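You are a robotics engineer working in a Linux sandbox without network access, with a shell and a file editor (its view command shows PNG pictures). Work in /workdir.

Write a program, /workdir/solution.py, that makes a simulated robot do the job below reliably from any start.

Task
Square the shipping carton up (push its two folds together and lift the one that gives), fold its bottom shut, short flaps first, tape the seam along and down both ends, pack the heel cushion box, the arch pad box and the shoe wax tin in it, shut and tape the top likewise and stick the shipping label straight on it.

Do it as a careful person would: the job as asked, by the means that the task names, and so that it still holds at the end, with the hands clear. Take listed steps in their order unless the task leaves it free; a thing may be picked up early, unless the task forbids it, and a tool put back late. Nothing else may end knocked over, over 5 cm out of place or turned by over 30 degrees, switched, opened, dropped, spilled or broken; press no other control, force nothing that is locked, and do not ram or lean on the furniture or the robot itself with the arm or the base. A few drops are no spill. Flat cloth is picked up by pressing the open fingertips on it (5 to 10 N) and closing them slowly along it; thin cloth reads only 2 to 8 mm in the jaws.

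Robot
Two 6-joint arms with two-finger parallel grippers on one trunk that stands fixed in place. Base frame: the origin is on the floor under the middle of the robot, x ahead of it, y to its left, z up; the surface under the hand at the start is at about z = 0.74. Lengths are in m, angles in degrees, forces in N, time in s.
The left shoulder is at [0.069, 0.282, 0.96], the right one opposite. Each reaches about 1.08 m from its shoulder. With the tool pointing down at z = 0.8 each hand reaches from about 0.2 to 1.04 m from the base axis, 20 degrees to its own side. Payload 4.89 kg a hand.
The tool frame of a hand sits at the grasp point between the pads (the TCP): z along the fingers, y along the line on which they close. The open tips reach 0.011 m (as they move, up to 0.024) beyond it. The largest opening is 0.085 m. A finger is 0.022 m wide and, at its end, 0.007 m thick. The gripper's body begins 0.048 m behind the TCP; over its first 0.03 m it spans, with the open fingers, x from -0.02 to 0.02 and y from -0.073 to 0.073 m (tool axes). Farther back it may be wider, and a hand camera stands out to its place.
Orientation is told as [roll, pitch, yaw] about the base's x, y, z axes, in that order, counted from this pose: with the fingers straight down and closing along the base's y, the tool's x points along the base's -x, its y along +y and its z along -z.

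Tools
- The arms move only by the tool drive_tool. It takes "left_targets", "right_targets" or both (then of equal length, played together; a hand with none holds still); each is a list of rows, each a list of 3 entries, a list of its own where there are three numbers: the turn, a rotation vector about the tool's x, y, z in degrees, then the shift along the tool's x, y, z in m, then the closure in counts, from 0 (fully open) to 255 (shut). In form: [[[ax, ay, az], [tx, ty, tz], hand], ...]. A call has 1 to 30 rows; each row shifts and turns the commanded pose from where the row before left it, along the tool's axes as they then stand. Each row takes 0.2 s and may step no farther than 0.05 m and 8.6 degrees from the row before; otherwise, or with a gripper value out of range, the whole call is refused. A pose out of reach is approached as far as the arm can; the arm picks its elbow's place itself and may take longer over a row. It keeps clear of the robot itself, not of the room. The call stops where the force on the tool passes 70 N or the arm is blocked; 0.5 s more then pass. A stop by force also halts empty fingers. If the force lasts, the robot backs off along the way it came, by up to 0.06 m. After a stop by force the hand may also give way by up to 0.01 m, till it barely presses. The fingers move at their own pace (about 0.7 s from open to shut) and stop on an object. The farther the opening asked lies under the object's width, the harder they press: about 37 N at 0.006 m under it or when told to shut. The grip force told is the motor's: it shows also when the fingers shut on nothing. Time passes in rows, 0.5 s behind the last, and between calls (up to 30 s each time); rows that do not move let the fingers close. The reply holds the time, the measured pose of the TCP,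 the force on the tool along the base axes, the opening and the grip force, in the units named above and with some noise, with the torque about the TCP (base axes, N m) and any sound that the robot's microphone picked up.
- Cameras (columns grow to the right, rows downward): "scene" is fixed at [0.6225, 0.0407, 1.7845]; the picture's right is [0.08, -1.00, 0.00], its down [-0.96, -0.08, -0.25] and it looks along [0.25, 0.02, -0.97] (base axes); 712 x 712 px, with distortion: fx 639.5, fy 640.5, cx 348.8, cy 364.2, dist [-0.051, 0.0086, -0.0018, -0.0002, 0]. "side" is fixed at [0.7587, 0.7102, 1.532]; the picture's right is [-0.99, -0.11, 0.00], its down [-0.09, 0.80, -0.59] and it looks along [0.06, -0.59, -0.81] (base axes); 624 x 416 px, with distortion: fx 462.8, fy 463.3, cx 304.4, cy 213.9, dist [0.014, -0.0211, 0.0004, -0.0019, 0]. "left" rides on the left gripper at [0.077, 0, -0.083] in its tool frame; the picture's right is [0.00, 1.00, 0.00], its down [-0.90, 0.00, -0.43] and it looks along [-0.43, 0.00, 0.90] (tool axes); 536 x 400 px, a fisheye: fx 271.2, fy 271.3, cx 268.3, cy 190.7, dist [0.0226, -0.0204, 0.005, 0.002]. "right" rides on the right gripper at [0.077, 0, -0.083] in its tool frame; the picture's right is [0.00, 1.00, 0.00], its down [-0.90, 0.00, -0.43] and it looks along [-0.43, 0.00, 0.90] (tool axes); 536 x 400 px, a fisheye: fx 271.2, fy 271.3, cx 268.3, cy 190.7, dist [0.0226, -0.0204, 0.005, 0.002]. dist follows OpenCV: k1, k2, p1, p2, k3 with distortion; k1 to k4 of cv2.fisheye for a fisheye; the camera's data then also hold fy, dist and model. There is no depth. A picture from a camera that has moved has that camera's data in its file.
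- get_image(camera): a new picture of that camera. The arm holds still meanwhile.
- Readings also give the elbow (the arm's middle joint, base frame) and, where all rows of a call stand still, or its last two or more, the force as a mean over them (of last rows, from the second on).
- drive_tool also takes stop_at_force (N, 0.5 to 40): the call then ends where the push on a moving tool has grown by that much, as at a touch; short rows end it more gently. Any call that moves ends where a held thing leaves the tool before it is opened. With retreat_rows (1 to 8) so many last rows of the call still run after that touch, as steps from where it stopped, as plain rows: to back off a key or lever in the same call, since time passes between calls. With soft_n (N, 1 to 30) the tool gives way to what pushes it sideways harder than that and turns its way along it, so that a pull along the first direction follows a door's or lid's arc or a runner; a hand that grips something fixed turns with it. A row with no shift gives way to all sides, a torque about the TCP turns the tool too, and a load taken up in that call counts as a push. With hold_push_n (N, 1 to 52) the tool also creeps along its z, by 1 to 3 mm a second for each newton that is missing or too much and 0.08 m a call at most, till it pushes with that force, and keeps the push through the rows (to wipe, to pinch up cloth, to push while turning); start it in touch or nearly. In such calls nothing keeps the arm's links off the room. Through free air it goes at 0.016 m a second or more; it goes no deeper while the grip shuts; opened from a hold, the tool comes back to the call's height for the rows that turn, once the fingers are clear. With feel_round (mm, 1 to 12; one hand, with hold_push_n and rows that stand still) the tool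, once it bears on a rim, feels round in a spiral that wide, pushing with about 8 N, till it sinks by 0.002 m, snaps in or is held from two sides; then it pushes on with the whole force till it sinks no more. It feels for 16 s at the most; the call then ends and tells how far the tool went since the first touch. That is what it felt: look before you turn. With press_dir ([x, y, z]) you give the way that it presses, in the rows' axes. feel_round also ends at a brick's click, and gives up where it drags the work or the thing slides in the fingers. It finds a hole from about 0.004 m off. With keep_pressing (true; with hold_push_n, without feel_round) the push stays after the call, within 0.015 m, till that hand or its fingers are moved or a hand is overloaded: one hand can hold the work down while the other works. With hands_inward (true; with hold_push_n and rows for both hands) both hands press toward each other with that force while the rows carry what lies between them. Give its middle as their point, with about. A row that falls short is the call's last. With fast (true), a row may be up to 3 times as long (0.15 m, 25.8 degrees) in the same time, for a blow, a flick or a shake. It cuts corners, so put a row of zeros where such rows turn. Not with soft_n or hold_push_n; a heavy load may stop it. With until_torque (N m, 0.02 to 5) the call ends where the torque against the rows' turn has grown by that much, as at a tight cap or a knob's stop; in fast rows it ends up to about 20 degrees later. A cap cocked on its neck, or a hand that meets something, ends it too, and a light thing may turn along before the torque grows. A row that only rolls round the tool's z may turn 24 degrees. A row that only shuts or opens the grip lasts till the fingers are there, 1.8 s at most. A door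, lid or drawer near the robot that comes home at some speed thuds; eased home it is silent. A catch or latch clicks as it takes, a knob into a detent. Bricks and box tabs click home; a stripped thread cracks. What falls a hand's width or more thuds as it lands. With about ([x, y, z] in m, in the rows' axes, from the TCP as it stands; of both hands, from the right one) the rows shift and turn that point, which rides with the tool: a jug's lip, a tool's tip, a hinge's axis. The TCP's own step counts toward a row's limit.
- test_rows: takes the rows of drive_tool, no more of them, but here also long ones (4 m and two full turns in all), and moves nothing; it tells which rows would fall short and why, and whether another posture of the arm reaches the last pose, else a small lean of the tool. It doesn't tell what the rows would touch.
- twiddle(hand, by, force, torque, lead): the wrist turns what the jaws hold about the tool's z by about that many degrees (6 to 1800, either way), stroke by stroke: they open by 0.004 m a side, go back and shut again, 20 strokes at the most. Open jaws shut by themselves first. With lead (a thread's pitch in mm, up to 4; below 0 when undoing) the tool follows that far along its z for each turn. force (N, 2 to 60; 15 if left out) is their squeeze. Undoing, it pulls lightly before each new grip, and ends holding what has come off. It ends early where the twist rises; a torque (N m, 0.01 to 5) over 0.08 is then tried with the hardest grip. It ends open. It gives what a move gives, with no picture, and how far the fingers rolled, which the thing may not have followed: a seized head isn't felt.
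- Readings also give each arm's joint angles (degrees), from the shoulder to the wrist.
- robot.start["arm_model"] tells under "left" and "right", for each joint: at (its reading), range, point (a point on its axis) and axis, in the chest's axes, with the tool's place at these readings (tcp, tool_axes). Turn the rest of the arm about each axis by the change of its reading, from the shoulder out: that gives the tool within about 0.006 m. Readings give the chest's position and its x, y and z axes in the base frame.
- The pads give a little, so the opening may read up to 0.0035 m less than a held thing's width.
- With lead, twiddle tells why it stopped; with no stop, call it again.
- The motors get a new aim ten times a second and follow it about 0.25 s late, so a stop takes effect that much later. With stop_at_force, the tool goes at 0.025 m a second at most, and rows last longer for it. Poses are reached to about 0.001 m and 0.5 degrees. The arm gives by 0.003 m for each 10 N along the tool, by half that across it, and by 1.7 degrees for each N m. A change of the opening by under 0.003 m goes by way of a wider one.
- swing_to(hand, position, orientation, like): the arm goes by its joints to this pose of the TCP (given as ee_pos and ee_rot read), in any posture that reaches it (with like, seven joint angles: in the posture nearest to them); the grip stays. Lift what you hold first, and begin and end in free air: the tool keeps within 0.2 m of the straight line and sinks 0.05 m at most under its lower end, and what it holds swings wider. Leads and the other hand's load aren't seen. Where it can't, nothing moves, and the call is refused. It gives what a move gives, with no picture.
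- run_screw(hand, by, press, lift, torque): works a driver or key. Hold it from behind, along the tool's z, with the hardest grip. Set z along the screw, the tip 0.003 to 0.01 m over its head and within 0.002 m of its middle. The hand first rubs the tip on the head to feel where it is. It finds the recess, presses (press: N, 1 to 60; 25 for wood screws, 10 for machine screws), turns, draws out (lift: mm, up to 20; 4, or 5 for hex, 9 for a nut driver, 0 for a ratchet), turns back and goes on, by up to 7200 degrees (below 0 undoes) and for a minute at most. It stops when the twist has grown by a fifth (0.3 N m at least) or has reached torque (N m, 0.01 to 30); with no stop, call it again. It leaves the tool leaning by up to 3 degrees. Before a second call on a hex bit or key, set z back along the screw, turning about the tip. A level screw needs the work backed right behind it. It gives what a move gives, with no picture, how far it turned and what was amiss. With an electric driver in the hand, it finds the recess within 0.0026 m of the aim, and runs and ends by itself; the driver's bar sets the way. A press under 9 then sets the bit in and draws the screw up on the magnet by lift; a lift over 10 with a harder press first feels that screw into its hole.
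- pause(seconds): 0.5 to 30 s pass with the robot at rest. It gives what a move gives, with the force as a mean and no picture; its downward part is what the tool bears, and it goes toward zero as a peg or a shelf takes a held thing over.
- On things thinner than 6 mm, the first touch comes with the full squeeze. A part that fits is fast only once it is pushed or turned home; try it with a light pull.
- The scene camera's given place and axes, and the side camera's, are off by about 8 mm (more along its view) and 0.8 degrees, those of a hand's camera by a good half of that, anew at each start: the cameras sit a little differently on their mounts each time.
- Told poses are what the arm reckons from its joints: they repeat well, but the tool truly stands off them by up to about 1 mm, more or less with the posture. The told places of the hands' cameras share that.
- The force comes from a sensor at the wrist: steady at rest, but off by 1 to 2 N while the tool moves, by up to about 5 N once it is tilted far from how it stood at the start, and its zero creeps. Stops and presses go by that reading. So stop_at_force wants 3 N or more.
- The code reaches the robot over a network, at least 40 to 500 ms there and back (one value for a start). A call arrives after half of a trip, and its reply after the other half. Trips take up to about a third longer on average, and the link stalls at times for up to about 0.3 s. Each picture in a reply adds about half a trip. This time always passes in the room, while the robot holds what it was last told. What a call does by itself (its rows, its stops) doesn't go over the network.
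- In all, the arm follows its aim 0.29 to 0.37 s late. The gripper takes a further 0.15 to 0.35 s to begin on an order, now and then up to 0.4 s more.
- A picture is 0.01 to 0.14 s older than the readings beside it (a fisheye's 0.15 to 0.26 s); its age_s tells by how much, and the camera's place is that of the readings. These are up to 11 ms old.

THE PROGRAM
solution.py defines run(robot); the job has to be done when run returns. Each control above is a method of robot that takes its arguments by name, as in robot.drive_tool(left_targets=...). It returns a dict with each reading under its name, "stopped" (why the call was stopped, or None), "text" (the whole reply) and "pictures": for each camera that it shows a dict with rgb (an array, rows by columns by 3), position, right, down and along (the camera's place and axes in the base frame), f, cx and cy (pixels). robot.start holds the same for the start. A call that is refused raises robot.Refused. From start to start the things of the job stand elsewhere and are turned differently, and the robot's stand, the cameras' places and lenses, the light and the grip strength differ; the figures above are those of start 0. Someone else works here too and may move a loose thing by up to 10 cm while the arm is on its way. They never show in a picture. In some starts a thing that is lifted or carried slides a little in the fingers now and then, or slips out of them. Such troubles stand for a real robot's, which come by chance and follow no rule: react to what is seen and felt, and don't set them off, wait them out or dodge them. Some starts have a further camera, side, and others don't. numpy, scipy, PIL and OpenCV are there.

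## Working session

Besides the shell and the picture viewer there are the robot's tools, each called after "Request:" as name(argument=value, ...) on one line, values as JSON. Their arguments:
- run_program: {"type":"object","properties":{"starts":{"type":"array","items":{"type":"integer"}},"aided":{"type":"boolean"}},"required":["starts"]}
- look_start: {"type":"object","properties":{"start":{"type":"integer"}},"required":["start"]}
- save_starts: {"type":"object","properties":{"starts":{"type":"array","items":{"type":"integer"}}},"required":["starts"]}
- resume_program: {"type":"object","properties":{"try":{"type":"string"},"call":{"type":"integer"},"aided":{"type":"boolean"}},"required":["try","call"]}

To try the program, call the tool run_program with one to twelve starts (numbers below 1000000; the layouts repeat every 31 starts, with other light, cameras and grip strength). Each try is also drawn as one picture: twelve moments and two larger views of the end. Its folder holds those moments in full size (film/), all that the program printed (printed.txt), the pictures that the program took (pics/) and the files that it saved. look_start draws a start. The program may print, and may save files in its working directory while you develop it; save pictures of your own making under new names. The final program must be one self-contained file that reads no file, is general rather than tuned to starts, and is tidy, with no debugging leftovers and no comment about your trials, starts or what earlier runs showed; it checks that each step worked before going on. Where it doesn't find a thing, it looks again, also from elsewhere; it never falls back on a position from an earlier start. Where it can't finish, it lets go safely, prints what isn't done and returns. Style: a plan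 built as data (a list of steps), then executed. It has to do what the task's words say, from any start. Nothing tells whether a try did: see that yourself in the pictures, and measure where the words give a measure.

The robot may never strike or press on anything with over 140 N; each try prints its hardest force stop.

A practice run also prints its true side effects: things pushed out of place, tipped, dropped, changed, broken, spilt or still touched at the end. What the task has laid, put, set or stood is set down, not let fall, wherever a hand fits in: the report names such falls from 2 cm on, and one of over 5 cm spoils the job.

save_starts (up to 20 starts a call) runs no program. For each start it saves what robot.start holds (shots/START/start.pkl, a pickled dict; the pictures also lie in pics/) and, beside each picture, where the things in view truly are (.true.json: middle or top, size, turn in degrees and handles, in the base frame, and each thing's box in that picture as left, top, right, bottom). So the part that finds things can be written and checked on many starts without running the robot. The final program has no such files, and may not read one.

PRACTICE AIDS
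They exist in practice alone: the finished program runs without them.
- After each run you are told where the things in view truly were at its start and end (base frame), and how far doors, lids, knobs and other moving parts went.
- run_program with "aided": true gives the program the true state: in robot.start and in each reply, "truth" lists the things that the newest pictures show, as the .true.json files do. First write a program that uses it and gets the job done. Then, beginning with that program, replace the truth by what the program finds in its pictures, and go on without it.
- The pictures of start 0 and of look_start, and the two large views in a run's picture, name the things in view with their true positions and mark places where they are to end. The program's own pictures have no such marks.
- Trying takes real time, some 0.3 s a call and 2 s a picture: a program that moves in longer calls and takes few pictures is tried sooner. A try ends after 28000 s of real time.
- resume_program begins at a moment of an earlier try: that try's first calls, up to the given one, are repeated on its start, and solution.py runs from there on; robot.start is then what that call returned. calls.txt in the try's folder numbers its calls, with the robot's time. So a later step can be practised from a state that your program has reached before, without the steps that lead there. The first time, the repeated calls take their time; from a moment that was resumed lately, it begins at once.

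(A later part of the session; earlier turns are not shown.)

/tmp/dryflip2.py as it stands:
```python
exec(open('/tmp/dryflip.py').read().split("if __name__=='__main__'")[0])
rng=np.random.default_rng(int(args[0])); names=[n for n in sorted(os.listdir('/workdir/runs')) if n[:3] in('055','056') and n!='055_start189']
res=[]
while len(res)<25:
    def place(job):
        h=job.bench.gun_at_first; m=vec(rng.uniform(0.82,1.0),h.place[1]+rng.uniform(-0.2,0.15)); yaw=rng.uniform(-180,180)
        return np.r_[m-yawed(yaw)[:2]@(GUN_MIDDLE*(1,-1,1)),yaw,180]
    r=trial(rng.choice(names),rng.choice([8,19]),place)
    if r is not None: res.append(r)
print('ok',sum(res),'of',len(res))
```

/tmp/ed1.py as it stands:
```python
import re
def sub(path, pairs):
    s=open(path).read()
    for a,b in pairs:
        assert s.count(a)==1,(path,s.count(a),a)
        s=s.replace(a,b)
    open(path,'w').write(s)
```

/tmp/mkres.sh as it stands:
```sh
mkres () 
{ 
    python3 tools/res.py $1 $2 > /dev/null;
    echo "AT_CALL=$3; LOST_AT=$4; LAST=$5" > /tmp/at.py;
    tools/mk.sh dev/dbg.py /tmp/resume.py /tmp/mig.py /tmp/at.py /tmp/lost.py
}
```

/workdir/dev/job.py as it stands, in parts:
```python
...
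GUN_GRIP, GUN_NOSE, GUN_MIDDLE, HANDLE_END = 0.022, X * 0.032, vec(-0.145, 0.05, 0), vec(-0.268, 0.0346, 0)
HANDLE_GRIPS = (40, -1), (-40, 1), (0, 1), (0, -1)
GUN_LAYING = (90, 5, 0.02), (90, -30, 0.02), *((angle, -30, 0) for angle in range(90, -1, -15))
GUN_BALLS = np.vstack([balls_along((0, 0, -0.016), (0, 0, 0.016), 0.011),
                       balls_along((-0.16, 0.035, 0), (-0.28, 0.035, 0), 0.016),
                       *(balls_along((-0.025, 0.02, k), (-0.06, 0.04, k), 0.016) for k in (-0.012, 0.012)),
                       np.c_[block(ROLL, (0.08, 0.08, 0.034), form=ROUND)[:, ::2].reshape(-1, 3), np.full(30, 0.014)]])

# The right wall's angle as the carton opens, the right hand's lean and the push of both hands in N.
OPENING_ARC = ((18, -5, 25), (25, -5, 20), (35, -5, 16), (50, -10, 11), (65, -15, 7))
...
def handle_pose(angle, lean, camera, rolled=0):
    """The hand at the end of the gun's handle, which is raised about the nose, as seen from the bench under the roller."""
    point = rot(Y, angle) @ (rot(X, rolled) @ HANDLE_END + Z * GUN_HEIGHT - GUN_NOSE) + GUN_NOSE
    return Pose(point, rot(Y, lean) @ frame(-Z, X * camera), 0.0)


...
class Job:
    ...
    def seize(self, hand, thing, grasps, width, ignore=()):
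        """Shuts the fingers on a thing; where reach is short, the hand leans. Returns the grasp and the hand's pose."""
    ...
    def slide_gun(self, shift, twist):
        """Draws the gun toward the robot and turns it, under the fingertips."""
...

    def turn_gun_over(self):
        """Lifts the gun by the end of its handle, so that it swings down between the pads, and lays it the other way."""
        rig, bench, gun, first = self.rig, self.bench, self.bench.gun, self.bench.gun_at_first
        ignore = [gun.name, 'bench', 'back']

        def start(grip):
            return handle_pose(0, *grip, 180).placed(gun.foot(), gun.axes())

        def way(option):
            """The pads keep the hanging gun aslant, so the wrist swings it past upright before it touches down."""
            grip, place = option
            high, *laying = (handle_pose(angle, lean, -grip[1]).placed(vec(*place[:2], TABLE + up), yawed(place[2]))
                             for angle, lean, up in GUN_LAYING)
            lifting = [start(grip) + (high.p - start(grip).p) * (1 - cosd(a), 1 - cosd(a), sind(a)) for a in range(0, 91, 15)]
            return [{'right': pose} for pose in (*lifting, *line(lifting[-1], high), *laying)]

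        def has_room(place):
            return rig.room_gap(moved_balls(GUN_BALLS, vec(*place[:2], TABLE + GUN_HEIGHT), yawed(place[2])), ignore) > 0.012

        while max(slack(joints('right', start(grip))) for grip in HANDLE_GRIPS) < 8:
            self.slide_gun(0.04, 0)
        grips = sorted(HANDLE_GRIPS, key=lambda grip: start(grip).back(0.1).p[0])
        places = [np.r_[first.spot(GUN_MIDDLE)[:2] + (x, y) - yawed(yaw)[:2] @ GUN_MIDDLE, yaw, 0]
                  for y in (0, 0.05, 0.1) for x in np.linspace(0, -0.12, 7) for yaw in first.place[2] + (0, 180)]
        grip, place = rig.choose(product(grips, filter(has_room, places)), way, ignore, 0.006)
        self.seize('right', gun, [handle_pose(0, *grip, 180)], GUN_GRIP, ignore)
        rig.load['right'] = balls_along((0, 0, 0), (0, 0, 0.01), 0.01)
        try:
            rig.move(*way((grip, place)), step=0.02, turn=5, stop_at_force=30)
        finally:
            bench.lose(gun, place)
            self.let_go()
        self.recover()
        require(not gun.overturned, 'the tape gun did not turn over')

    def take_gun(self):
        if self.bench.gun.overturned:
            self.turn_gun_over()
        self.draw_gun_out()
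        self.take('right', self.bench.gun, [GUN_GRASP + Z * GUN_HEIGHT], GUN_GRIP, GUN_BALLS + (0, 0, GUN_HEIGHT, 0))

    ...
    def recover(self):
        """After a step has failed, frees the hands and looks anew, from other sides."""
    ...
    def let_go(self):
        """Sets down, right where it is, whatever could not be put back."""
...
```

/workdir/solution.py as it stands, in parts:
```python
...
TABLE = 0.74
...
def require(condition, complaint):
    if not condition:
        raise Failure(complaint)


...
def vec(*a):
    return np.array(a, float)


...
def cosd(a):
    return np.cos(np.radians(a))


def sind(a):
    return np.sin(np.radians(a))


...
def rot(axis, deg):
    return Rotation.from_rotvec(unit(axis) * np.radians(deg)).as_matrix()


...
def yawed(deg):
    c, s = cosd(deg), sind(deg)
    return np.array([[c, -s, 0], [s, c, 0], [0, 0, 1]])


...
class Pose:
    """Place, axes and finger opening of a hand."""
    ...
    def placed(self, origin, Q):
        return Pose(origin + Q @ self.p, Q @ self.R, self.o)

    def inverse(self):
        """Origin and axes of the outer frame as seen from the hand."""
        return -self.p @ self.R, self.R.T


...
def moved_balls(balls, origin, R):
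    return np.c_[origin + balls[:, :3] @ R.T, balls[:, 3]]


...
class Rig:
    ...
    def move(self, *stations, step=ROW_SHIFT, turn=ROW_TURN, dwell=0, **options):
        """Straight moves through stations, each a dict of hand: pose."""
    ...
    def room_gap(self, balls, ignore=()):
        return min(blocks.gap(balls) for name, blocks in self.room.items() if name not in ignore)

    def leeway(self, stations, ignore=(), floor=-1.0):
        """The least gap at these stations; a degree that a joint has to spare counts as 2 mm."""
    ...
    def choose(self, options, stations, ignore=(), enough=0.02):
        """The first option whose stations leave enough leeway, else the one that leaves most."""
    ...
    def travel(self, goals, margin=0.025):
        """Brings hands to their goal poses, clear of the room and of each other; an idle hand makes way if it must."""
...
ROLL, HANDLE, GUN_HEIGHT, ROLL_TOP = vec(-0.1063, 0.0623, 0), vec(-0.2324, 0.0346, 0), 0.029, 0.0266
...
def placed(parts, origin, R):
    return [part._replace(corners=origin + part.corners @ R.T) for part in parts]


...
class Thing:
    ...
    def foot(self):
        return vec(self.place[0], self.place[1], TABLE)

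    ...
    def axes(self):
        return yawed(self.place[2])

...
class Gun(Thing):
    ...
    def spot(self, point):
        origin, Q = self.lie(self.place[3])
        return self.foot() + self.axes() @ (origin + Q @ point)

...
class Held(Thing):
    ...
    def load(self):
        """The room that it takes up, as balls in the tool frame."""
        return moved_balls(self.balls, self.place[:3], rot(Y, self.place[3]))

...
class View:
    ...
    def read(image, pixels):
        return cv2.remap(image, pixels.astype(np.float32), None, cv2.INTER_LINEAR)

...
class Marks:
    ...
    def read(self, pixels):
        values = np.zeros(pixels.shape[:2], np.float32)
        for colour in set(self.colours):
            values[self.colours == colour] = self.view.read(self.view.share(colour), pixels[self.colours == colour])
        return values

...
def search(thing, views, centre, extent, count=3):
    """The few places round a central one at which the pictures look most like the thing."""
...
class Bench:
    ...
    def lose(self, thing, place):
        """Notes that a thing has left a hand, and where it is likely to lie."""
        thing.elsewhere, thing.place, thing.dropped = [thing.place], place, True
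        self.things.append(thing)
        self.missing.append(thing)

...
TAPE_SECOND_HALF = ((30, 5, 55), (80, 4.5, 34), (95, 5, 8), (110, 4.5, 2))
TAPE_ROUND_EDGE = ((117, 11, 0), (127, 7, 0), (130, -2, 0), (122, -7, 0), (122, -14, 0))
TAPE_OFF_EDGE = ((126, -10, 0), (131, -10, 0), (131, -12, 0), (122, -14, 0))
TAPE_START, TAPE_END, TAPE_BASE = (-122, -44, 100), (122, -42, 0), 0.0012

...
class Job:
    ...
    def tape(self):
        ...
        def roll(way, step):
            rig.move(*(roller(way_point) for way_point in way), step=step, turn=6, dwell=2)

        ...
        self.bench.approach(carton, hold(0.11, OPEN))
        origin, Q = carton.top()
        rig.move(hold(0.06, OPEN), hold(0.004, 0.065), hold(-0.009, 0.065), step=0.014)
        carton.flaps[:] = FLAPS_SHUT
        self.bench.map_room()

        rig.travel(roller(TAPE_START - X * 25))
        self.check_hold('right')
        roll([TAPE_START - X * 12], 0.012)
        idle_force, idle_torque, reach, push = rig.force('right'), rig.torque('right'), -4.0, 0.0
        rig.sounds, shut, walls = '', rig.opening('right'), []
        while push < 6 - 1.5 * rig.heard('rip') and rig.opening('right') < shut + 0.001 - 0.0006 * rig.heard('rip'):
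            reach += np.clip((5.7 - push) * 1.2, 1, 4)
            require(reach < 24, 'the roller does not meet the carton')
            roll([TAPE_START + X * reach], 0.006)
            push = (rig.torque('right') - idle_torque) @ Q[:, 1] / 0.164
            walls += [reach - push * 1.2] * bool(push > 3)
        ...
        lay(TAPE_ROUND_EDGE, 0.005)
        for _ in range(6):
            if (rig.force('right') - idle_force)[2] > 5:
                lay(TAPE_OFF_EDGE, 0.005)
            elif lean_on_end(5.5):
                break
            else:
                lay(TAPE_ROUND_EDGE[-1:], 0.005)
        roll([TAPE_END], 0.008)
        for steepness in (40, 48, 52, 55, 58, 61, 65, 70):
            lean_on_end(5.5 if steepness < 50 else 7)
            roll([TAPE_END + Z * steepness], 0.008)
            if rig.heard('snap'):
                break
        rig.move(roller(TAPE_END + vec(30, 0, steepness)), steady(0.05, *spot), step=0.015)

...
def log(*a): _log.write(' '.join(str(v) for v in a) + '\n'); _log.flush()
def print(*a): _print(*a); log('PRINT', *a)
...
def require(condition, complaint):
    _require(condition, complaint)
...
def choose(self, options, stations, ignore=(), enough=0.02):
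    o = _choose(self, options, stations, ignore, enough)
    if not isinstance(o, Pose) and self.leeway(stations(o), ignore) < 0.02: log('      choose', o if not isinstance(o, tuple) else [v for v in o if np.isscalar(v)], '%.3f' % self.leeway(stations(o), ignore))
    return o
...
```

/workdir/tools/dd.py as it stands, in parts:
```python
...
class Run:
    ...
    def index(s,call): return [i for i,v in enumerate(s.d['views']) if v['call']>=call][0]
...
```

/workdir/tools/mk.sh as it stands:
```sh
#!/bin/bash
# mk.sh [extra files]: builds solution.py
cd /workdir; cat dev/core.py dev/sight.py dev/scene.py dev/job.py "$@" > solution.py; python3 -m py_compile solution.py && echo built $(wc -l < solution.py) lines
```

```bash
cd /workdir; grep -n "^HANGING_X\|HANGING_LIFT =" runs/057_start229/solution.py; cat > /tmp/e.py <<'EOF'
s=open('/workdir/dev/job.py').read()
a=s.index("    def turn_gun_over(self):"); b=s.index("    def take_gun(self):")
s=s[:a]+'''    def turn_gun_over(self):
        """Lifts the gun by the end of its handle, so that it swings down between the pads, and lays it the other way."""
        rig, bench, gun, first = self.rig, self.bench, self.bench.gun, self.bench.gun_at_first
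        ignore = [gun.name, 'bench', 'back']

        def lifting(grip):
            low = handle_pose(0, *grip, 180).placed(gun.foot(), gun.axes())
            back = max(low.p[0] - HANGING_X, 0)
            way = [low + vec(back * (cosd(angle) - 1), 0, HANGING_LIFT * sind(angle)) for angle in range(0, 91, 15)]
            return [{'right': pose} for pose in (*way, Pose(way[-1].p, gun.axes() @ handle_pose(0, 0, grip[1]).R, 0.0))]

        def laying(place):
            return [{'right': handle_pose(angle, lean, -grip[1]).placed(vec(*place[:2], TABLE + up), yawed(place[2]))}
                    for angle, lean, up in GUN_LAYING]

        def has_room(place):
            return rig.room_gap(moved_balls(GUN_BALLS, vec(*place[:2], TABLE + GUN_HEIGHT), yawed(place[2])), ignore) > 0.012

        while max(rig.leeway(lifting(grip), ignore) for grip in HANDLE_GRIPS) < 0.006 and gun.spot(HANDLE)[0] > HANGING_X:
            self.slide_gun(0.04, 0)
        grip = rig.choose(sorted(HANDLE_GRIPS, key=lambda grip: lifting(grip)[0]['right'].back(0.1).p[0]), lifting, ignore, 0.006)
        places = [np.r_[first.spot(GUN_MIDDLE)[:2] + (x, y) - yawed(yaw)[:2] @ GUN_MIDDLE, yaw, 0]
                  for y in (0.05, 0.1, 0.15) for x in np.linspace(0, -0.12, 7) for yaw in first.place[2] + (0, 180)]
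        place = rig.choose(filter(has_room, places), laying, ignore, 0.01)
        self.seize('right', gun, [handle_pose(0, *grip, 180)], GUN_GRIP, ignore)
        hanging = handle_pose(90, 0, -grip[1])
        rig.load['right'] = moved_balls(moved_balls(GUN_BALLS, hanging.p - rot(Y, 90) @ HANDLE_END, rot(Y, 90)), *hanging.inverse())
        try:
            rig.move(*lifting(grip), step=0.02, turn=5)
            rig.travel(laying(place)[0])
            rig.move(*laying(place), step=0.02, turn=5, stop_at_force=30)
        finally:
            bench.lose(gun, place)
            self.let_go()
        self.recover()
        require(not gun.overturned, 'the tape gun did not turn over')

'''+s[b:]
s=s.replace("GUN_LAYING = (90, 5, 0.02), (90, -30, 0.02), *((angle, -30, 0) for angle in range(90, -1, -15))\n","")
s=s.replace("HANDLE_GRIPS = (40, -1), (-40, 1), (0, 1), (0, -1)\n","HANDLE_GRIPS, HANGING_X, HANGING_LIFT = ((40, -1), (-40, 1), (0, 1), (0, -1)), 0.87, 0.285\n")
s=s.replace("# The right wall's angle as the carton opens","""# The hanging gun's angle, the hand's lean and its lift; the pads keep the gun aslant, so the hand swings it past upright.
GUN_LAYING = ((90, 0, 0.02), (90, -35, 0.02), *((angle, -30, 0) for angle in range(90, -1, -15)))

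# The right wall's angle as the carton opens""")
s=s.replace("""        hanging = handle_pose(90, 0, -grip[1])
        rig.load['right'] = moved_balls(moved_balls(GUN_BALLS, hanging.p - rot(Y, 90) @ HANDLE_END, rot(Y, 90)), *hanging.inverse())
""","""        rig.load['right'] = moved_balls(GUN_BALLS - np.r_[HANDLE_END, -0.01], 0, handle_pose(90, 0, -grip[1]).R.T @ rot(Y, 90))
""")
open('/workdir/dev/job.py','w').write(s)
EOF
python3 /tmp/e.py; tools/mk.sh; python3 /tmp/dryflip.py 2>&1 | cut -c1-200 ; (timeout 250 python3 /tmp/dryflip2.py 1 > /tmp/f1.txt 2>&1 & timeout 250 python3 /tmp/dryflip2.py 2 > /tmp/f2.txt 2>&1; wait); tail -qn1 /tmp/f1.txt /tmp/f2.txt; grep -h FAIL /tmp/f1.txt /tmp/f2.txt | cut -c1-160 | sort | uniq -c; source /tmp/mkres.sh; mkres 056_start229 343 360 "(0.966,-0.0085)" 3
```

```text
built 2057 lines
056_start229 19 [  0.856  -0.494 198.2   180.   ] home [ 0.969 -0.272 90.835  0.   ] feeder [ 0.727 -0.385  0.994]
   !! flip | seize 1602 travel {'r-back': -0.0486}
   !! flip | seize 1604  {'r-back': -0.086}
   !! flip | seize 1606  {'r-tape gun': -0.0104, 'r-back': -0.086}
   !! flip | turn_gun_over 1736  {'r-bench': -0.1248, 'r-back': -0.1321}
   !! flip | turn_gun_over 1738  {'r-bench': -0.1256}
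   !! flip | turn_gun_over 1738  {'r-bench': -0.1229}
   !! flip | let_go 1994  {'r-bench': -0.1216}
   !! flip | let_go 1996  {'r-bench': -0.0126}
   !! flip | seize 1604  {'r-tape gun': -0.0004}
   !! flip | seize 1606  {'r-tape gun': -0.0109}
   ok laid [  0.833  -0.514 270.835   0.   ]
052_start183 8 [  0.848  -0.14  140.    180.   ] home [ 0.982 -0.158 96.353  0.   ] feeder [  0.677  -0.138 -10.322]
   slide 0.04 0
   !! flip | slide_gun 1691  {'r-tape gun': -0.0115}
   !! flip | seize 1602 travel {'r-back': -0.0186}
   !! flip | seize 1604  {'r-back': -0.0453}
   !! flip | seize 1606  {'r-tape gun': -0.0104, 'r-back': -0.0406}
   !! flip | turn_gun_over 1736  {'r-bench': -0.1248, 'r-back': -0.129}
   !! flip | turn_gun_over 1738  {'r-bench': -0.1256}
   !! flip | turn_gun_over 1738  {'r-bench': -0.1229}
   !! flip | let_go 1994  {'r-bench': -0.1216}
   !! flip | let_go 1996  {'r-bench': -0.0126}
   !! flip | seize 1604  {'r-tape gun': 0.0001}
   !! flip | seize 1606  {'r-tape gun': -0.0107}
   ok laid [  0.855  -0.407 276.353   0.   ]
ok 13 of 25
ok 12 of 25
      2    FAIL no clear way for the arms [('take_gun', 1747), ('turn_gun_over', 1737), ('travel', 385)]
      5    FAIL there is no room for the arms [('take_gun', 1747), ('turn_gun_over', 1728), ('slide', 15), ('slide_gun', 1688), ('choose', 82), ('choose', 367), ('requi
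      7    FAIL there is no room for the arms [('take_gun', 1747), ('turn_gun_over', 1729), ('choose', 82), ('choose', 367), ('require', 26)]
     11    FAIL there is no room for the arms [('take_gun', 1747), ('turn_gun_over', 1732), ('choose', 82), ('choose', 367), ('require', 26)]
built 2241 lines
```

```bash
cd /workdir; grep -n "HANGING_X, \|HANGING_LIFT, \|, HANGING_LIFT" runs/057_start229/solution.py | head -3; cat > /tmp/e.py <<'EOF'
exec(open('/tmp/ed1.py').read().split('\nsub(')[0])
sub('/workdir/dev/job.py',[
("""        places = [np.r_[first.spot(GUN_MIDDLE)[:2] + (x, y) - yawed(yaw)[:2] @ GUN_MIDDLE, yaw, 0]
                  for y in (0.05, 0.1, 0.15) for x in np.linspace(0, -0.12, 7) for yaw in first.place[2] + (0, 180)]
""","""        places = [np.r_[first.spot(GUN_MIDDLE)[:2] + (x, y) - yawed(yaw)[:2] @ GUN_MIDDLE, yaw, 0]
                  for y in (0.05, 0, 0.1) for x in np.linspace(0, -0.12, 7) for yaw in first.place[2] + (0, 180, 30, 150)]
"""),
])
EOF
python3 /tmp/e.py; tools/mk.sh; python3 /tmp/dryflip.py 2>&1 | cut -c1-200 | grep -v '!!' ; (timeout 250 python3 /tmp/dryflip2.py 1 > /tmp/f1.txt 2>&1 & timeout 250 python3 /tmp/dryflip2.py 2 > /tmp/f2.txt 2>&1; wait); tail -qn1 /tmp/f1.txt /tmp/f2.txt; grep -h FAIL /tmp/f1.txt /tmp/f2.txt | cut -c1-160 | sort | uniq -c; grep -h -B6 "1732" /tmp/f1.txt /tmp/f2.txt | grep home | head
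```

```text
1223:HANGING_LIFT, HANGING_X, HANDLE_GRIPS = 0.27, 0.87, ((40, -1), (-40, 1), (0, 1), (0, -1))
1713:            back = max(start.p[0] - HANGING_X, 0)
1714:            way = [start + vec(back * (cosd(angle) - 1), 0, HANGING_LIFT * sind(angle)) for angle in range(0, 91, 15)]
built 2057 lines
056_start229 19 [  0.856  -0.494 198.2   180.   ] home [ 0.969 -0.272 90.835  0.   ] feeder [ 0.727 -0.385  0.994]
   ok laid [  0.833  -0.514 270.835   0.   ]
052_start183 8 [  0.848  -0.14  140.    180.   ] home [ 0.982 -0.158 96.353  0.   ] feeder [  0.677  -0.138 -10.322]
   slide 0.04 0
   ok laid [  0.855  -0.407 276.353   0.   ]
ok 18 of 25
ok 16 of 25
      5    FAIL there is no room for the arms [('take_gun', 1747), ('turn_gun_over', 1728), ('slide', 15), ('slide_gun', 1688), ('choose', 82), ('choose', 367), ('requi
      7    FAIL there is no room for the arms [('take_gun', 1747), ('turn_gun_over', 1729), ('choose', 82), ('choose', 367), ('require', 26)]
      3    FAIL there is no room for the arms [('take_gun', 1747), ('turn_gun_over', 1732), ('choose', 82), ('choose', 367), ('require', 26)]
      1    FAIL there is no room for the arms [('take_gun', 1749), ('take', 75), ('take', 1618), ('seize', 10), ('seize', 1599), ('choose', 82), ('choose', 367), ('requ
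056_start253 8 [  0.954  -0.431 -85.567 180.   ] home [ 0.939 -0.161 90.345  0.   ] feeder [ 0.709 -0.24  -0.12 ]
056_start253 8 [  0.99   -0.043  69.753 180.   ] home [ 0.939 -0.161 90.345  0.   ] feeder [ 0.709 -0.24  -0.12 ]
055_start191 8 [  1.123  -0.324 -17.79  180.   ] home [ 0.939 -0.162 90.34   0.   ] feeder [ 0.709 -0.24  -0.095]
```

```bash
cd /workdir; sed -i 's/0.87, 0.285$/0.87, 0.275/' dev/job.py; grep -n "HANGING_LIFT = " dev/job.py; tools/mk.sh; python3 /tmp/dryflip.py 2>&1 | cut -c1-200 | grep -v '!!'; source /tmp/mkres.sh; mkres 056_start229 343 360 "(0.966,-0.0085)" 3
```

```text
9:HANDLE_GRIPS, HANGING_X, HANGING_LIFT = ((40, -1), (-40, 1), (0, 1), (0, -1)), 0.87, 0.275
built 2057 lines
056_start229 19 [  0.856  -0.494 198.2   180.   ] home [ 0.969 -0.272 90.835  0.   ] feeder [ 0.727 -0.385  0.994]
   ok laid [  0.833  -0.514 270.835   0.   ]
052_start183 8 [  0.848  -0.14  140.    180.   ] home [ 0.982 -0.158 96.353  0.   ] feeder [  0.677  -0.138 -10.322]
   slide 0.04 0
   ok laid [  0.855  -0.407 276.353   0.   ]
built 2241 lines
```

Request:
resume_program(try="056_start229", call=360)

```text
start 229: the program ran to its end; ended at 1226 s after 163 calls; force stops 0; side effects: none; picture: runs/060_start229/film.png
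truly, at the start (base frame, m): shipping carton middle [0.749, 0.076, 0.742], turned -73.0 degrees; heel cushion box middle [0.706, 0.305, 0.767], turned -59.0 degrees; shipping carton inside top [0.707, 0.063, 0.833], turned -73.0 degrees; arch pad box middle [0.774, 0.346, 0.764], turned -59.0 degrees; shoe wax tin middle [0.841, 0.387, 0.761], turned -59.0 degrees; shipping label middle [0.726, -0.387, 0.815], turned -89.0 degrees; shipping carton back bottom flap middle [0.71, -0.124, 0.752], turned to 0.0 degrees (shut 90.0, open 0.0); shipping carton right bottom flap middle [0.719, -0.142, 0.745], turned to -0.0 degrees (shut 90.0, open 0.0); shipping carton back wall middle [0.802, -0.096, 0.752], turned to 178.0 degrees (shut 90.0, open 0.0); shipping carton front bottom flap middle [0.657, 0.048, 0.742], turned to 0.0 degrees (shut 90.0, open 0.0); shipping carton left bottom flap middle [0.655, 0.068, 0.749], turned to 0.0 degrees (shut 90.0, open 0.0); shipping carton right wall middle [0.808, -0.116, 0.745], turned to 2.0 degrees (shut 90.0, open 0.0); order board middle [0.772, 0.345, 0.744], turned -59.0 degrees; shipping carton left wall middle [0.743, 0.095, 0.749], turned to 2.0 degrees (shut 90.0, open 0.0); label feeder middle [0.74, -0.386, 0.777], turned -89.0 degrees; shipping carton back top flap middle [0.894, -0.068, 0.752], turned to 0.0 degrees (shut 90.0, open 0.0)
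truly, at the end (base frame, m): shipping carton middle [0.799, 0.071, 0.792], turned -40.0 degrees; shipping label middle [0.726, -0.387, 0.815], turned -89.0 degrees; shipping carton right top flap middle [0.791, -0.043, 0.839], turned to 90.0 degrees (shut 90.0, open 0.0); shipping carton left top flap middle [0.69, 0.042, 0.839], turned to 90.0 degrees (shut 90.0, open 0.0); shipping carton back top flap middle [0.711, -0.036, 0.843], turned to 90.2 degrees (shut 90.0, open 0.0); shipping carton left wall middle [0.654, 0.071, 0.792], turned to 89.8 degrees (shut 90.0, open 0.0); shipping carton right wall middle [0.827, -0.072, 0.792], turned to 89.8 degrees (shut 90.0, open 0.0); shipping carton front top flap middle [0.77, 0.035, 0.843], turned to 90.2 degrees (shut 90.0, open 0.0); shipping carton back wall middle [0.682, -0.071, 0.792], turned to 90.2 degrees (shut 90.0, open 0.0); label feeder middle [0.74, -0.386, 0.777], turned -89.0 degrees; red tape gun middle [0.92, -0.413, 0.769], turned 89.0 degrees; order board middle [0.772, 0.345, 0.744], turned -59.0 degrees; carton leaflet middle [1.171, -0.073, 0.873], turned -85.0 degrees
truly, parts that move: shipping carton back bottom flap turns from 90 (shut) to 0 (open) degrees: 0 at the start, 0 to 90 on the way, 90 at the end; shipping carton right bottom flap turns from 90 (shut) to 0 (open) degrees: -0 at the start, -0 to 89.8 on the way, 89.7 at the end; shipping carton back wall turns from 90 (shut) to 0 (open) degrees: 178 at the start, 90.2 to 178 on the way, 90.2 at the end; shipping carton front bottom flap turns from 90 (shut) to 0 (open) degrees: 0 at the start, 0 to 90.1 on the way, 90 at the end; shipping carton left bottom flap turns from 90 (shut) to 0 (open) degrees: 0 at the start, 0 to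 0 on the way, 0 at the end; shipping carton right wall turns from 90 (shut) to 0 (open) degrees: 2 at the start, 2 to 89.8 on the way, 89.8 at the end; shipping carton left wall turns from 90 (shut) to 0 (open) degrees: 2 at the start, 2 to 89.8 on the way, 89.8 at the end; shipping carton back top flap turns from 90 (shut) to 0 (open) degrees: 0 at the start, 0 to 90.3 on the way, 90.2 at the end
Trouble while trying to check the top tape: the tape does not cover the seam.
The carton is packed, taped and labelled.
```

```bash
cd /workdir; cat runs/060_start229/log.txt | cut -c1-200 | sed -n 10,175p | grep -v SYNC
```

```text
== step 19 tape the top after call 377 rss 171
      choose [40, -1] 0.019
      choose [0.055, 0] 0.019
378 871.6 seize:1602/tr/ap[30] |r 956 -389 949 F0.2 3.3 1.1 o55.3
379 873.6 seize:1602/tr/ap[4] |r 1056 -388 830 F0.2 2.9 0.5 o55.3
383 881.1 seize:1604[3] |r 1098 -375 768 F0.7 3.3 0.2 o55.3
384 883.6 seize:1606/gr[1] |r 1098 -375 768 F0.5 3.2 0.6 o22.0
385 890.7 turn_gun_over:1736[30] |r 871 -375 1047 F2.6 1.1 3.5 o22.0 T-0.46 -0.48 -0.06 g23
386 892.2 turn_gun_over:1736[2] |r 872 -375 1046 F1.3 0.6 3.7 o22.0 T-0.28 -0.52 -0.05 g23
387 899.7 turn_gun_over:1737/tr[30] |r 871 -566 1061 F-0.4 0.9 -2.8 o22.0 T-0.19 0.02 -0.01 g23
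388 901.4 turn_gun_over:1737/tr[3] |r 870 -574 1060 F-0.7 0.5 -3.1 o22.0 T-0.09 -0.04 0.01 g23
389 921.5 turn_gun_over:1738[30] |r 865 -259 826 F-0.3 -0.3 -0.5 o22.0 T-0.03 0.07 0.02 g23
390 925.0 turn_gun_over:1738[3] |r 865 -246 774 F-0.6 -4.6 8.1 o22.0 T-0.05 0.03 -0.09 g23
391 926.4 let_go:1994[1] |r 866 -246 774 F-1.0 -2.8 1.8 o22.0 STOP in row 1 (right hand): the force on the tool changed
392 928.5 let_go:1996/gr[1] |r 865 -245 773 F-0.3 -1.4 -0.2 o85.1
393 930.1 let_go:1997[3] |r 866 -244 873 F-0.7 -1.4 -0.3 o85.1
395 934.6 recover:1986/tr/fi[9] |r 801 -530 1049 F0.0 2.3 1.3 o85.1
   loc#5 tape gun 832.2 -536.5 269.9 0.0 | sh 0.81 fm 30 n 144 fits 2 cpu 0.1
399 941.4 recover:1986/tr/fi[11] |l 599 84 1061 F-1.0 -1.0 0.9 o85.1 |r 646 -125 1060 F-0.2 1.8 1.3 o85.1
   loc#6 carton 737.1 4.7 48.9 89.7 114.8 52.6 270.0 | sh 0.93 fm 116 n 548 fits 5 cpu 0.8
      choose [0.055, 0] 0.005
404 949.2 seize:1602/tr/ap[10] |r 867 -341 848 F-0.3 -0.2 0.5 o55.3
   loc#7 tape gun 833.6 -533.7 270.1 0.0 | sh 0.93 fm 19 n 103 fits 1 cpu 0.1
408 956.7 seize:1604[3] |r 867 -361 770 F0.0 0.3 0.9 o55.3
409 958.9 seize:1606/gr[1] |r 867 -361 770 F0.2 -0.1 0.8 o22.0
410 960.8 take:1622[4] |r 857 -361 840 F0.2 0.0 -3.6 o22.0 T0.26 0.07 0.00 g23
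   HELD#8 tape gun 0.1 -0.9 0.2 -3.6 share 1.00 firm 8 seen 23
413 965.2 tape:1785/tr/ap[5] |l 690 47 969 F-0.8 -1.0 0.5 o85.1
   loc#9 carton 737.5 4.8 48.9 89.7 114.8 52.6 270.0 | sh 1.00 fm 86 n 332 fits 1 cpu 0.1
417 971.6 tape:1787[9] |l 689 48 864 F-2.1 -0.6 17.4 o65.2
418 976.9 tape:1791/tr[19] |r 896 -135 968 F1.2 4.6 -2.5 o22.0 T-0.36 0.24 -0.28 g23
   HELD#10 tape gun 0.3 -0.5 1.8 -4.3 share 1.00 firm 3 seen 23
421 980.8 tape:1793[4] |r 886 -128 968 F1.1 5.0 -2.4 o22.0 T-0.40 0.24 -0.33 g23
422 982.7 tape:1799[4] |r 876 -120 968 F1.9 4.7 -2.6 o22.0 T-0.36 0.26 -0.23 g23
423 984.5 tape:1799[3] |r 874 -118 968 F4.1 2.5 -2.2 o22.0 T-0.72 -0.19 -0.23 g23
424 986.2 tape:1799[3] |r 872 -116 968 F3.7 1.9 -2.2 o22.4 T-0.85 -0.21 -0.28 g23 heard: rip
425 988.5 tape:1803[6] |r 874 -116 992 F3.1 2.8 -3.2 o22.4 T-0.64 -0.11 -0.27 g23
426 993.8 tape:1805[21] |r 806 -59 1035 F2.0 3.9 8.2 o22.0 T-0.43 0.27 -0.36 g23 heard: rip
427 997.0 tape:1807[10] |r 742 -3 1035 F1.7 3.5 7.6 o22.0 T-0.53 0.14 -0.37 g23 heard: rip, rip
428 999.1 tape:1812[2] |l 662 70 893 F-0.7 -1.3 0.3 o85.1
429 1003.0 tape:1813/tr[13] |l 788 63 901 F1.0 -1.4 0.2 o0.0
430 1005.3 tape:1815[5] |l 787 63 870 F-1.7 0.0 9.8 o0.0
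431 1007.0 tape:1816[3] |l 787 63 870 F-4.9 0.4 16.8 o0.0
432 1008.7 tape:1816[3] |l 787 63 870 F-5.6 0.9 18.8 o0.0
433 1015.8 tape:1818[30] |r 528 184 900 F0.7 3.7 -0.7 o22.0 T-0.27 0.12 -0.45 g23 heard: rip, rip, rip
434 1017.5 tape:1818[3] |r 522 189 894 F1.5 3.8 0.2 o22.0 T-0.33 0.05 -0.35 g23
435 1021.2 tape:1820[13] |r 512 199 871 F-0.9 6.6 2.6 o22.8 T-0.55 -0.30 -0.31 g24 heard: rip
436 1022.9 tape:1827[3] |r 512 198 872 F-1.8 7.2 2.4 o22.8 T-0.53 -0.31 -0.38 g23
437 1025.2 tape:1828[6] |r 512 198 844 F-2.7 8.7 4.1 o26.0 T-0.76 -0.60 -0.34 g23
438 1029.9 tape:1831[18] |r 561 154 947 F0.7 4.2 5.0 o30.0 T-0.85 -0.60 -0.45 g22 heard: rip
439 1032.2 tape:1831[6] |r 578 140 964 F-0.6 5.6 12.2 o30.0 T-1.38 -0.97 -0.56 g23 heard: rip
440 1034.1 tape:1831[4] |r 588 131 971 F-0.9 4.9 13.7 o30.8 T-1.45 -1.16 -0.52 g22
441 1036.0 tape:1831[4] |r 596 124 976 F-1.1 5.7 14.7 o31.2 T-1.49 -1.22 -0.56 g22 heard: rip
442 1037.8 tape:1831[4] |r 604 117 981 F-1.5 6.2 18.0 o31.9 T-1.69 -1.31 -0.56 g22
443 1039.7 tape:1831[4] |r 611 111 984 F-1.4 5.9 18.3 o32.9 T-1.62 -1.53 -0.46 g22
444 1041.6 tape:1831[4] |r 622 102 988 F-1.0 6.8 19.7 o34.8 T-1.64 -1.51 -0.38 g22 heard: rip
445 1043.7 tape:1831[5] |r 634 91 993 F-0.8 6.9 23.2 o36.5 T-1.67 -1.92 -0.27 g22 heard: rip
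446 1046.0 tape:1834[6] |l 788 63 922 F1.0 -0.5 0.3 o0.0 |r 614 109 990 F2.9 3.3 16.4 o38.4 T-1.74 -1.73 -0.36 g22 heard: rip
== step 20 put the gun back after call 446 rss 171
447 1053.1 put_back:1668/tr[28] |l 620 420 1080 F0.0 -0.6 0.3 o85.1 |r 927 -450 882 F-0.1 1.6 -2.5 o22.0 heard: rip, snap
   HELD#11 tape gun 11.1 0.3 3.4 -25.7 share 1.00 firm 10 seen 25
450 1060.3 put_back:1670[7] |r 936 -461 786 F0.3 2.8 -2.2 o22.0
451 1062.0 set_down:1655[12] |r 936 -461 784 F1.6 3.4 -0.9 o22.0 STOP in row 4 (right hand): the force on the tool changed
452 1064.2 set_down:1655[11] |r 936 -461 768 F0.5 2.2 0.1 o22.0 STOP in row 6 (right hand): the force on the tool changed
453 1066.1 set_down:1662/gr[1] |r 936 -461 769 F0.4 2.7 2.4 o54.7
454 1068.8 put_back:1675[3] |r 936 -515 834 F-0.3 2.5 2.0 o54.7
== step 21 check the top tape after call 454 rss 171
455 1076.7 check_tape:1850/tr[27] |l 622 101 1018 F-1.8 -1.1 0.7 o85.1 |r 811 -122 1014 F0.8 1.2 2.2 o85.1
   loc#12 carton 740.2 3.2 49.7 89.1 90.0 88.7 270.0 | sh 0.88 fm 87 n 401 fits 4 cpu 0.7
460 1083.2 check_tape:1850/tr[4] |l 665 133 1019 F-0.8 -2.1 1.0 o85.1 |r 780 -142 1018 F0.6 2.0 1.8 o85.1
   loc#13 carton 740.3 3.4 49.4 88.5 90.0 89.3 270.0 | sh 0.88 fm 100 n 438 fits 4 cpu 0.7
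465 1090.2 check_tape:1850/tr[7] |l 599 54 1019 F-2.0 -0.7 0.9 o85.1 |r 740 -147 1018 F-0.2 3.0 1.9 o85.1
   loc#14 carton 740.7 3.0 49.5 90.0 89.6 89.2 270.0 | sh 0.88 fm 105 n 442 fits 4 cpu 0.7
FAILURE the tape does not cover the seam [('check_tape', 1860)]
   tape |43 43 -17 |41 45 -12 |40 47 2 |39 49 21 |40 52 32 |40 50 33 |- 47 32 |- - 56 |- - 50 |- -0 - |- 1 - |- 1 - |- -0 - |- -1 - |- 1 - |- -0 - |- 0 - |- -0 - |- -1 - |- -1 - |- 1 -
PRINT Trouble while trying to check the top tape: the tape does not cover the seam.
471 1098.9 recover:1986/tr/fi[8] |l 686 153 1061 F-0.6 -1.7 0.8 o85.1 |r 727 -156 1061 F0.5 1.8 1.6 o85.1
   loc#15 carton 740.5 3.1 49.4 88.9 90.3 88.7 270.0 | sh 0.89 fm 134 n 471 fits 4 cpu 0.7
== step 19 tape the top after call 475 rss 174
476 1109.3 seize:1602/tr/ap[23] |r 937 -472 846 F-0.2 1.6 1.5 o55.3
   loc#16 tape gun 973.3 -272.5 89.3 0.0 | sh 0.96 fm 31 n 113 fits 1 cpu 0.1
480 1117.0 seize:1604[3] |r 936 -445 769 F0.0 0.4 0.2 o55.3
481 1118.8 seize:1606/gr[1] |r 936 -445 770 F0.1 0.5 2.1 o22.0
482 1120.7 take:1622[4] |r 927 -445 839 F0.1 1.8 -2.8 o22.0 T-0.54 -0.10 0.00 g23
   HELD#17 tape gun 1.3 0.7 1.6 -3.1 share 1.00 firm 8 seen 23
485 1125.1 tape:1785/tr/ap[5] |l 692 44 968 F-1.2 -1.4 1.1 o85.1
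   loc#18 carton 740.9 2.9 49.3 88.9 90.3 88.7 270.0 | sh 0.95 fm 77 n 222 fits 1 cpu 0.1
489 1131.6 tape:1787[9] |l 691 46 864 F-2.7 -0.4 16.5 o66.3
490 1137.5 tape:1791/tr[22] |r 900 -135 968 F1.0 5.0 -2.6 o22.0 T-0.38 0.24 -0.34 g23
   HELD#19 tape gun 0.0 0.1 2.9 -4.5 share 1.00 firm 3 seen 23
493 1141.5 tape:1793[4] |r 888 -128 967 F1.6 4.9 -2.8 o22.0 T-0.35 0.24 -0.27 g22
494 1143.4 tape:1799[4] |r 880 -121 968 F2.7 3.3 -2.5 o22.0 T-0.56 0.02 -0.23 g23
495 1145.1 tape:1799[3] |r 878 -119 968 F4.9 1.7 -2.0 o22.0 T-0.75 -0.14 -0.10 g23
496 1146.8 tape:1799[3] |r 875 -118 968 F4.3 2.0 -2.1 o22.4 T-0.80 -0.23 -0.24 g23 heard: rip
497 1149.0 tape:1803[6] |r 877 -118 991 F3.2 2.6 -3.1 o22.4 T-0.61 -0.09 -0.21 g23
498 1154.3 tape:1805[21] |r 809 -60 1035 F2.7 3.1 11.3 o22.0 T-0.39 0.15 -0.29 g23 heard: rip
499 1157.4 tape:1807[10] |r 744 -6 1035 F2.0 3.4 5.8 o22.0 T-0.33 -0.03 -0.29 g23 heard: rip, rip
500 1158.9 tape:1812[2] |l 665 67 893 F-0.6 -1.1 0.1 o85.1
501 1162.8 tape:1813/tr[13] |l 791 61 901 F0.4 -1.3 0.1 o0.0
502 1164.9 tape:1815[5] |l 790 61 870 F0.4 -0.6 7.9 o0.0
503 1166.6 tape:1816[3] |l 791 61 870 F-2.4 0.2 15.8 o0.0
504 1168.3 tape:1816[3] |l 791 61 870 F-3.8 0.0 20.0 o0.0
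505 1175.4 tape:1818[30] |r 528 180 900 F1.6 3.7 -0.1 o22.0 T-0.32 0.05 -0.36 g23 heard: rip, rip, rip
506 1177.2 tape:1818[3] |r 523 185 894 F1.4 4.5 -0.2 o22.0 T-0.29 0.23 -0.47 g23
507 1180.9 tape:1820[13] |r 509 196 868 F-4.3 9.0 -2.6 o22.0 T0.15 0.41 -0.28 g23 heard: rip
508 1183.2 tape:1828[6] |r 509 196 840 F-2.9 7.9 -2.3 o22.0 T0.10 0.42 -0.26 g22 heard: rip
509 1187.9 tape:1831[18] |r 559 154 942 F1.5 4.3 -2.9 o23.2 T-0.10 0.40 -0.39 g22 heard: rip, snap, rip
510 1190.4 tape:1834[7] |l 791 61 921 F1.2 -0.8 -0.1 o0.0 |r 537 173 942 F0.9 4.3 -2.5 o23.2 T-0.12 0.43 -0.44 g23
== step 20 put the gun back after call 510 rss 174
511 1198.4 put_back:1668/tr[30] |l 620 420 1080 F-0.1 -0.8 -0.1 o85.1 |r 852 -362 998 F1.1 1.9 -3.3 o22.0 heard: snap
512 1201.2 put_back:1668/tr[8] |l 620 420 1080 F-0.4 -0.9 0.4 o85.1 |r 927 -445 882 F0.4 1.4 -2.5 o22.0
   HELD#20 tape gun 3.0 0.4 3.3 -5.7 share 1.00 firm 8 seen 23
515 1208.2 put_back:1670[5] |r 937 -448 792 F0.3 1.6 -2.9 o22.0
516 1210.7 set_down:1655[12] |r 938 -448 770 F0.4 1.7 -2.0 o22.0 STOP in row 8 (right hand): the force on the tool changed
517 1213.0 set_down:1662/gr[1] |r 937 -448 771 F0.9 1.5 1.4 o54.7
518 1214.8 put_back:1675[3] |r 936 -478 848 F-0.2 1.7 1.4 o54.7
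== step 21 check the top tape after call 518 rss 174
519 1222.1 check_tape:1850/tr[28] |l 626 99 1019 F-1.8 -1.8 0.5 o85.1 |r 817 -124 1017 F1.1 0.3 2.6 o85.1
   loc#21 carton 742.8 1.5 50.2 89.1 90.0 88.4 270.0 | sh 0.88 fm 88 n 402 fits 4 cpu 0.9
   tape |46 43 -16 |42 45 -11 |40 47 4 |40 51 23 |39 52 33 |40 49 31 |- 49 32 |- - 57 |- - 51 |- 51 - |- 50 -
PRINT The carton is packed, taped and labelled.
```

```bash
cd /workdir; cat > /tmp/q.py <<'EOF'
import re,glob,numpy as np
pat=re.compile(r'^(\d+) \S+ tape:(\d+)\[(\d+)\] \|r (\S+) (\S+) (\S+) F(\S+) (\S+) (\S+) o(\S+) T(\S+) (\S+) (\S+)')
for f in sorted(glob.glob('runs/05[1-9]_*/log.txt')+glob.glob('runs/06*/log.txt')):
    src=open(f.replace('log.txt','solution.py')).read().split('\n')
    idle=None
    for l in open(f):
        m=pat.match(l)
        if not m: continue
        line=src[int(m[2])-1].strip(); v=np.array(m.groups()[3:],float)
        if 'TAPE_START - X * 12' in line: idle=v; seq=[]
        if idle is None: continue
        if 'TAPE_ROUND_EDGE' in line or 'TAPE_OFF_EDGE' in line or line=='roll([TAPE_END], 0.008)':
            tq=(v[7:9]-idle[7:9])@np.array([-0.76,-0.65])
            seq.append('%s fz%.1f t%.2f o%.1f'%('OFF' if 'OFF' in line else 'END' if 'TAPE_END' in line else 'R',v[5]-idle[5],tq,v[6]-idle[6]))
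            if 'TAPE_END' in line: print(f[5:17],' | '.join(seq))
EOF
python3 /tmp/q.py > /tmp/q.txt; wc -l /tmp/q.txt; python3 - <<'EOF'
import re,numpy as np
L=open('/tmp/q.txt').read().strip().split('\n')
v=np.array([[float(x) for x in re.search(r'R fz(\S+) t(\S+) o(\S+)',l).groups()] for l in L])
print(np.percentile(v,[0,5,25,50,75,90,95,100],axis=0).round(2))
for i in np.argsort(-v[:,0])[:16]: print(L[i][:230])
print()
for i in np.argsort(-v[:,1])[:14]: print(L[i][:230])
EOF
```

```text
73 /tmp/q.txt
[[-1.2  -0.49  0.  ]
 [ 0.2  -0.4   0.  ]
 [ 0.7  -0.31  0.  ]
 [ 1.3  -0.18  0.  ]
 [ 7.1   0.59  0.  ]
 [ 8.28  0.88  0.  ]
 [ 8.58  1.03  0.52]
 [ 9.7   1.11  0.8 ]]
056_start250 R fz9.7 t1.02 o0.0 | OFF fz0.8 t-0.43 o0.0 | END fz1.6 t-0.32 o0.0
056_start253 R fz9.0 t0.88 o0.0 | OFF fz2.1 t-0.37 o0.0 | END fz2.0 t-0.31 o0.0
054_start202 R fz8.8 t1.05 o0.0 | OFF fz1.6 t-0.34 o0.0 | END fz1.1 t-0.26 o0.0
056_start253 R fz8.7 t1.05 o0.0 | OFF fz1.3 t-0.32 o0.0 | END fz1.2 t-0.26 o0.0
056_start232 R fz8.5 t0.88 o0.0 | OFF fz1.0 t-0.37 o0.0 | END fz1.0 t-0.30 o0.0
054_start217 R fz8.5 t1.09 o0.0 | OFF fz0.6 t-0.38 o0.0 | END fz0.5 t-0.31 o0.0
056_start244 R fz8.5 t0.72 o0.0 | OFF fz2.0 t-0.37 o0.0 | END fz1.8 t-0.31 o0.0
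055_start197 R fz8.3 t1.01 o0.4 | OFF fz1.1 t-0.28 o0.0 | END fz1.2 t-0.24 o0.0
056_start250 R fz8.2 t0.73 o0.0 | OFF fz2.8 t-0.38 o0.0 | END fz1.4 t-0.32 o0.0
056_start226 R fz8.2 t0.73 o0.0 | OFF fz1.3 t-0.44 o0.0 | END fz1.4 t-0.40 o0.0
056_start238 R fz8.0 t0.74 o0.0 | OFF fz1.7 t-0.40 o0.0 | END fz2.1 t-0.35 o0.0
055_start197 R fz7.8 t0.87 o0.0 | OFF fz0.4 t-0.32 o0.0 | END fz1.1 t-0.28 o0.0
054_start184 R fz7.7 t1.11 o0.0 | OFF fz0.1 t-0.23 o0.0 | END fz0.8 t-0.22 o0.0
055_start206 R fz7.7 t0.39 o0.0 | OFF fz2.0 t-0.59 o0.0 | END fz2.1 t-0.53 o0.0
056_start247 R fz7.7 t0.73 o0.0 | OFF fz1.4 t-0.34 o0.0 | END fz0.6 t-0.28 o0.0
055_start191 R fz7.4 t0.86 o0.0 | OFF fz1.4 t-0.21 o0.0 | END fz1.2 t-0.21 o0.0

054_start184 R fz7.7 t1.11 o0.0 | OFF fz0.1 t-0.23 o0.0 | END fz0.8 t-0.22 o0.0
054_start217 R fz8.5 t1.09 o0.0 | OFF fz0.6 t-0.38 o0.0 | END fz0.5 t-0.31 o0.0
054_start202 R fz8.8 t1.05 o0.0 | OFF fz1.6 t-0.34 o0.0 | END fz1.1 t-0.26 o0.0
056_start253 R fz8.7 t1.05 o0.0 | OFF fz1.3 t-0.32 o0.0 | END fz1.2 t-0.26 o0.0
056_start250 R fz9.7 t1.02 o0.0 | OFF fz0.8 t-0.43 o0.0 | END fz1.6 t-0.32 o0.0
055_start197 R fz8.3 t1.01 o0.4 | OFF fz1.1 t-0.28 o0.0 | END fz1.2 t-0.24 o0.0
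055_start200 R fz6.8 t0.96 o0.3 | OFF fz1.3 t-0.27 o0.0 | END fz0.6 t-0.25 o0.0
056_start232 R fz8.5 t0.88 o0.0 | OFF fz1.0 t-0.37 o0.0 | END fz1.0 t-0.30 o0.0
056_start253 R fz9.0 t0.88 o0.0 | OFF fz2.1 t-0.37 o0.0 | END fz2.0 t-0.31 o0.0
055_start197 R fz7.8 t0.87 o0.0 | OFF fz0.4 t-0.32 o0.0 | END fz1.1 t-0.28 o0.0
055_start191 R fz7.4 t0.86 o0.0 | OFF fz1.4 t-0.21 o0.0 | END fz1.2 t-0.21 o0.0
055_start209 R fz7.3 t0.81 o0.0 | OFF fz0.7 t-0.21 o0.0 | END fz1.3 t-0.17 o0.0
056_start238 R fz8.0 t0.74 o0.0 | OFF fz1.7 t-0.40 o0.0 | END fz2.1 t-0.35 o0.0
056_start247 R fz7.7 t0.73 o0.0 | OFF fz1.4 t-0.34 o0.0 | END fz0.6 t-0.28 o0.0
```

```bash
cd /workdir; python3 - <<'EOF'
import re,numpy as np
L=open('/tmp/q.txt').read().strip().split('\n')
v=np.array([[float(x) for x in re.search(r'R fz(\S+) t(\S+) o(\S+)',l).groups()] for l in L])
for i in np.argsort(-v[:,0])[16:36]: print(L[i][:230])
allv=[(float(a),float(b)) for l in L if 'END' in l for a,b in re.findall(r'(?:R|OFF) fz(\S+) t(\S+) o',l)]
print(sorted(a for a,b in allv)[-40:]); print(sorted(b for a,b in allv)[-40:])
EOF
```

```text
054_start190 R fz7.3 t0.66 o0.7 | OFF fz2.4 t-0.34 o0.0 | END fz2.0 t-0.31 o0.0
055_start209 R fz7.3 t0.81 o0.0 | OFF fz0.7 t-0.21 o0.0 | END fz1.3 t-0.17 o0.0
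054_start190 R fz7.1 t0.59 o0.7 | OFF fz1.9 t-0.35 o0.0 | END fz2.1 t-0.33 o0.0
055_start200 R fz6.8 t0.96 o0.3 | OFF fz1.3 t-0.27 o0.0 | END fz0.6 t-0.25 o0.0
056_start223 R fz6.7 t0.57 o0.3 | OFF fz1.8 t-0.30 o0.0 | END fz1.6 t-0.32 o0.0
057_start229 R fz6.2 t0.51 o0.8 | OFF fz1.4 t-0.55 o0.0 | END fz1.5 t-0.50 o0.0
054_start193 R fz5.7 t0.55 o0.0 | OFF fz0.6 t-0.33 o0.0 | END fz1.9 t-0.27 o0.0
060_start229 R fz5.0 t0.47 o0.8 | R fz4.8 t0.46 o0.8 | END fz6.5 t0.82 o4.0
054_start187 R fz2.2 t-0.25 o0.0 | END fz0.4 t-0.22 o0.0
055_start206 R fz2.1 t-0.47 o0.0 | END fz1.7 t-0.45 o0.0
056_start189 R fz1.7 t-0.36 o0.0 | END fz1.8 t-0.34 o0.0
056_start238 R fz1.6 t-0.38 o0.0 | END fz1.4 t-0.36 o0.0
054_start214 R fz1.5 t-0.31 o0.0 | END fz1.4 t-0.27 o0.0
054_start196 R fz1.5 t-0.35 o0.0 | END fz1.9 t-0.39 o0.0
056_start226 R fz1.5 t-0.43 o0.0 | END fz1.4 t-0.40 o0.0
055_start212 R fz1.5 t-0.30 o0.0 | END fz1.8 t-0.30 o0.0
056_start247 R fz1.4 t-0.31 o0.0 | END fz0.5 t-0.33 o0.0
056_start223 R fz1.4 t-0.32 o0.0 | END fz1.5 t-0.29 o0.0
056_start244 R fz1.4 t-0.32 o0.0 | END fz2.2 t-0.31 o0.0
054_start193 R fz1.3 t-0.25 o0.0 | END fz0.2 t-0.23 o0.0
[1.5, 1.5, 1.6, 1.6, 1.7, 1.7, 1.8, 1.9, 2.0, 2.0, 2.1, 2.1, 2.2, 2.4, 2.8, 4.8, 5.0, 5.7, 6.2, 6.7, 6.8, 7.1, 7.3, 7.3, 7.4, 7.7, 7.7, 7.7, 7.8, 8.0, 8.2, 8.2, 8.3, 8.5, 8.5, 8.5, 8.7, 8.8, 9.0, 9.7]
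[-0.21, -0.21, -0.18, -0.17, -0.17, -0.17, -0.16, -0.16, -0.15, -0.12, -0.12, -0.11, -0.1, -0.09, -0.09, 0.39, 0.46, 0.47, 0.51, 0.55, 0.57, 0.59, 0.66, 0.72, 0.73, 0.73, 0.73, 0.74, 0.81, 0.86, 0.87, 0.88, 0.88, 0.96, 1.01, 1.02, 1.05, 1.05, 1.09, 1.11]
```

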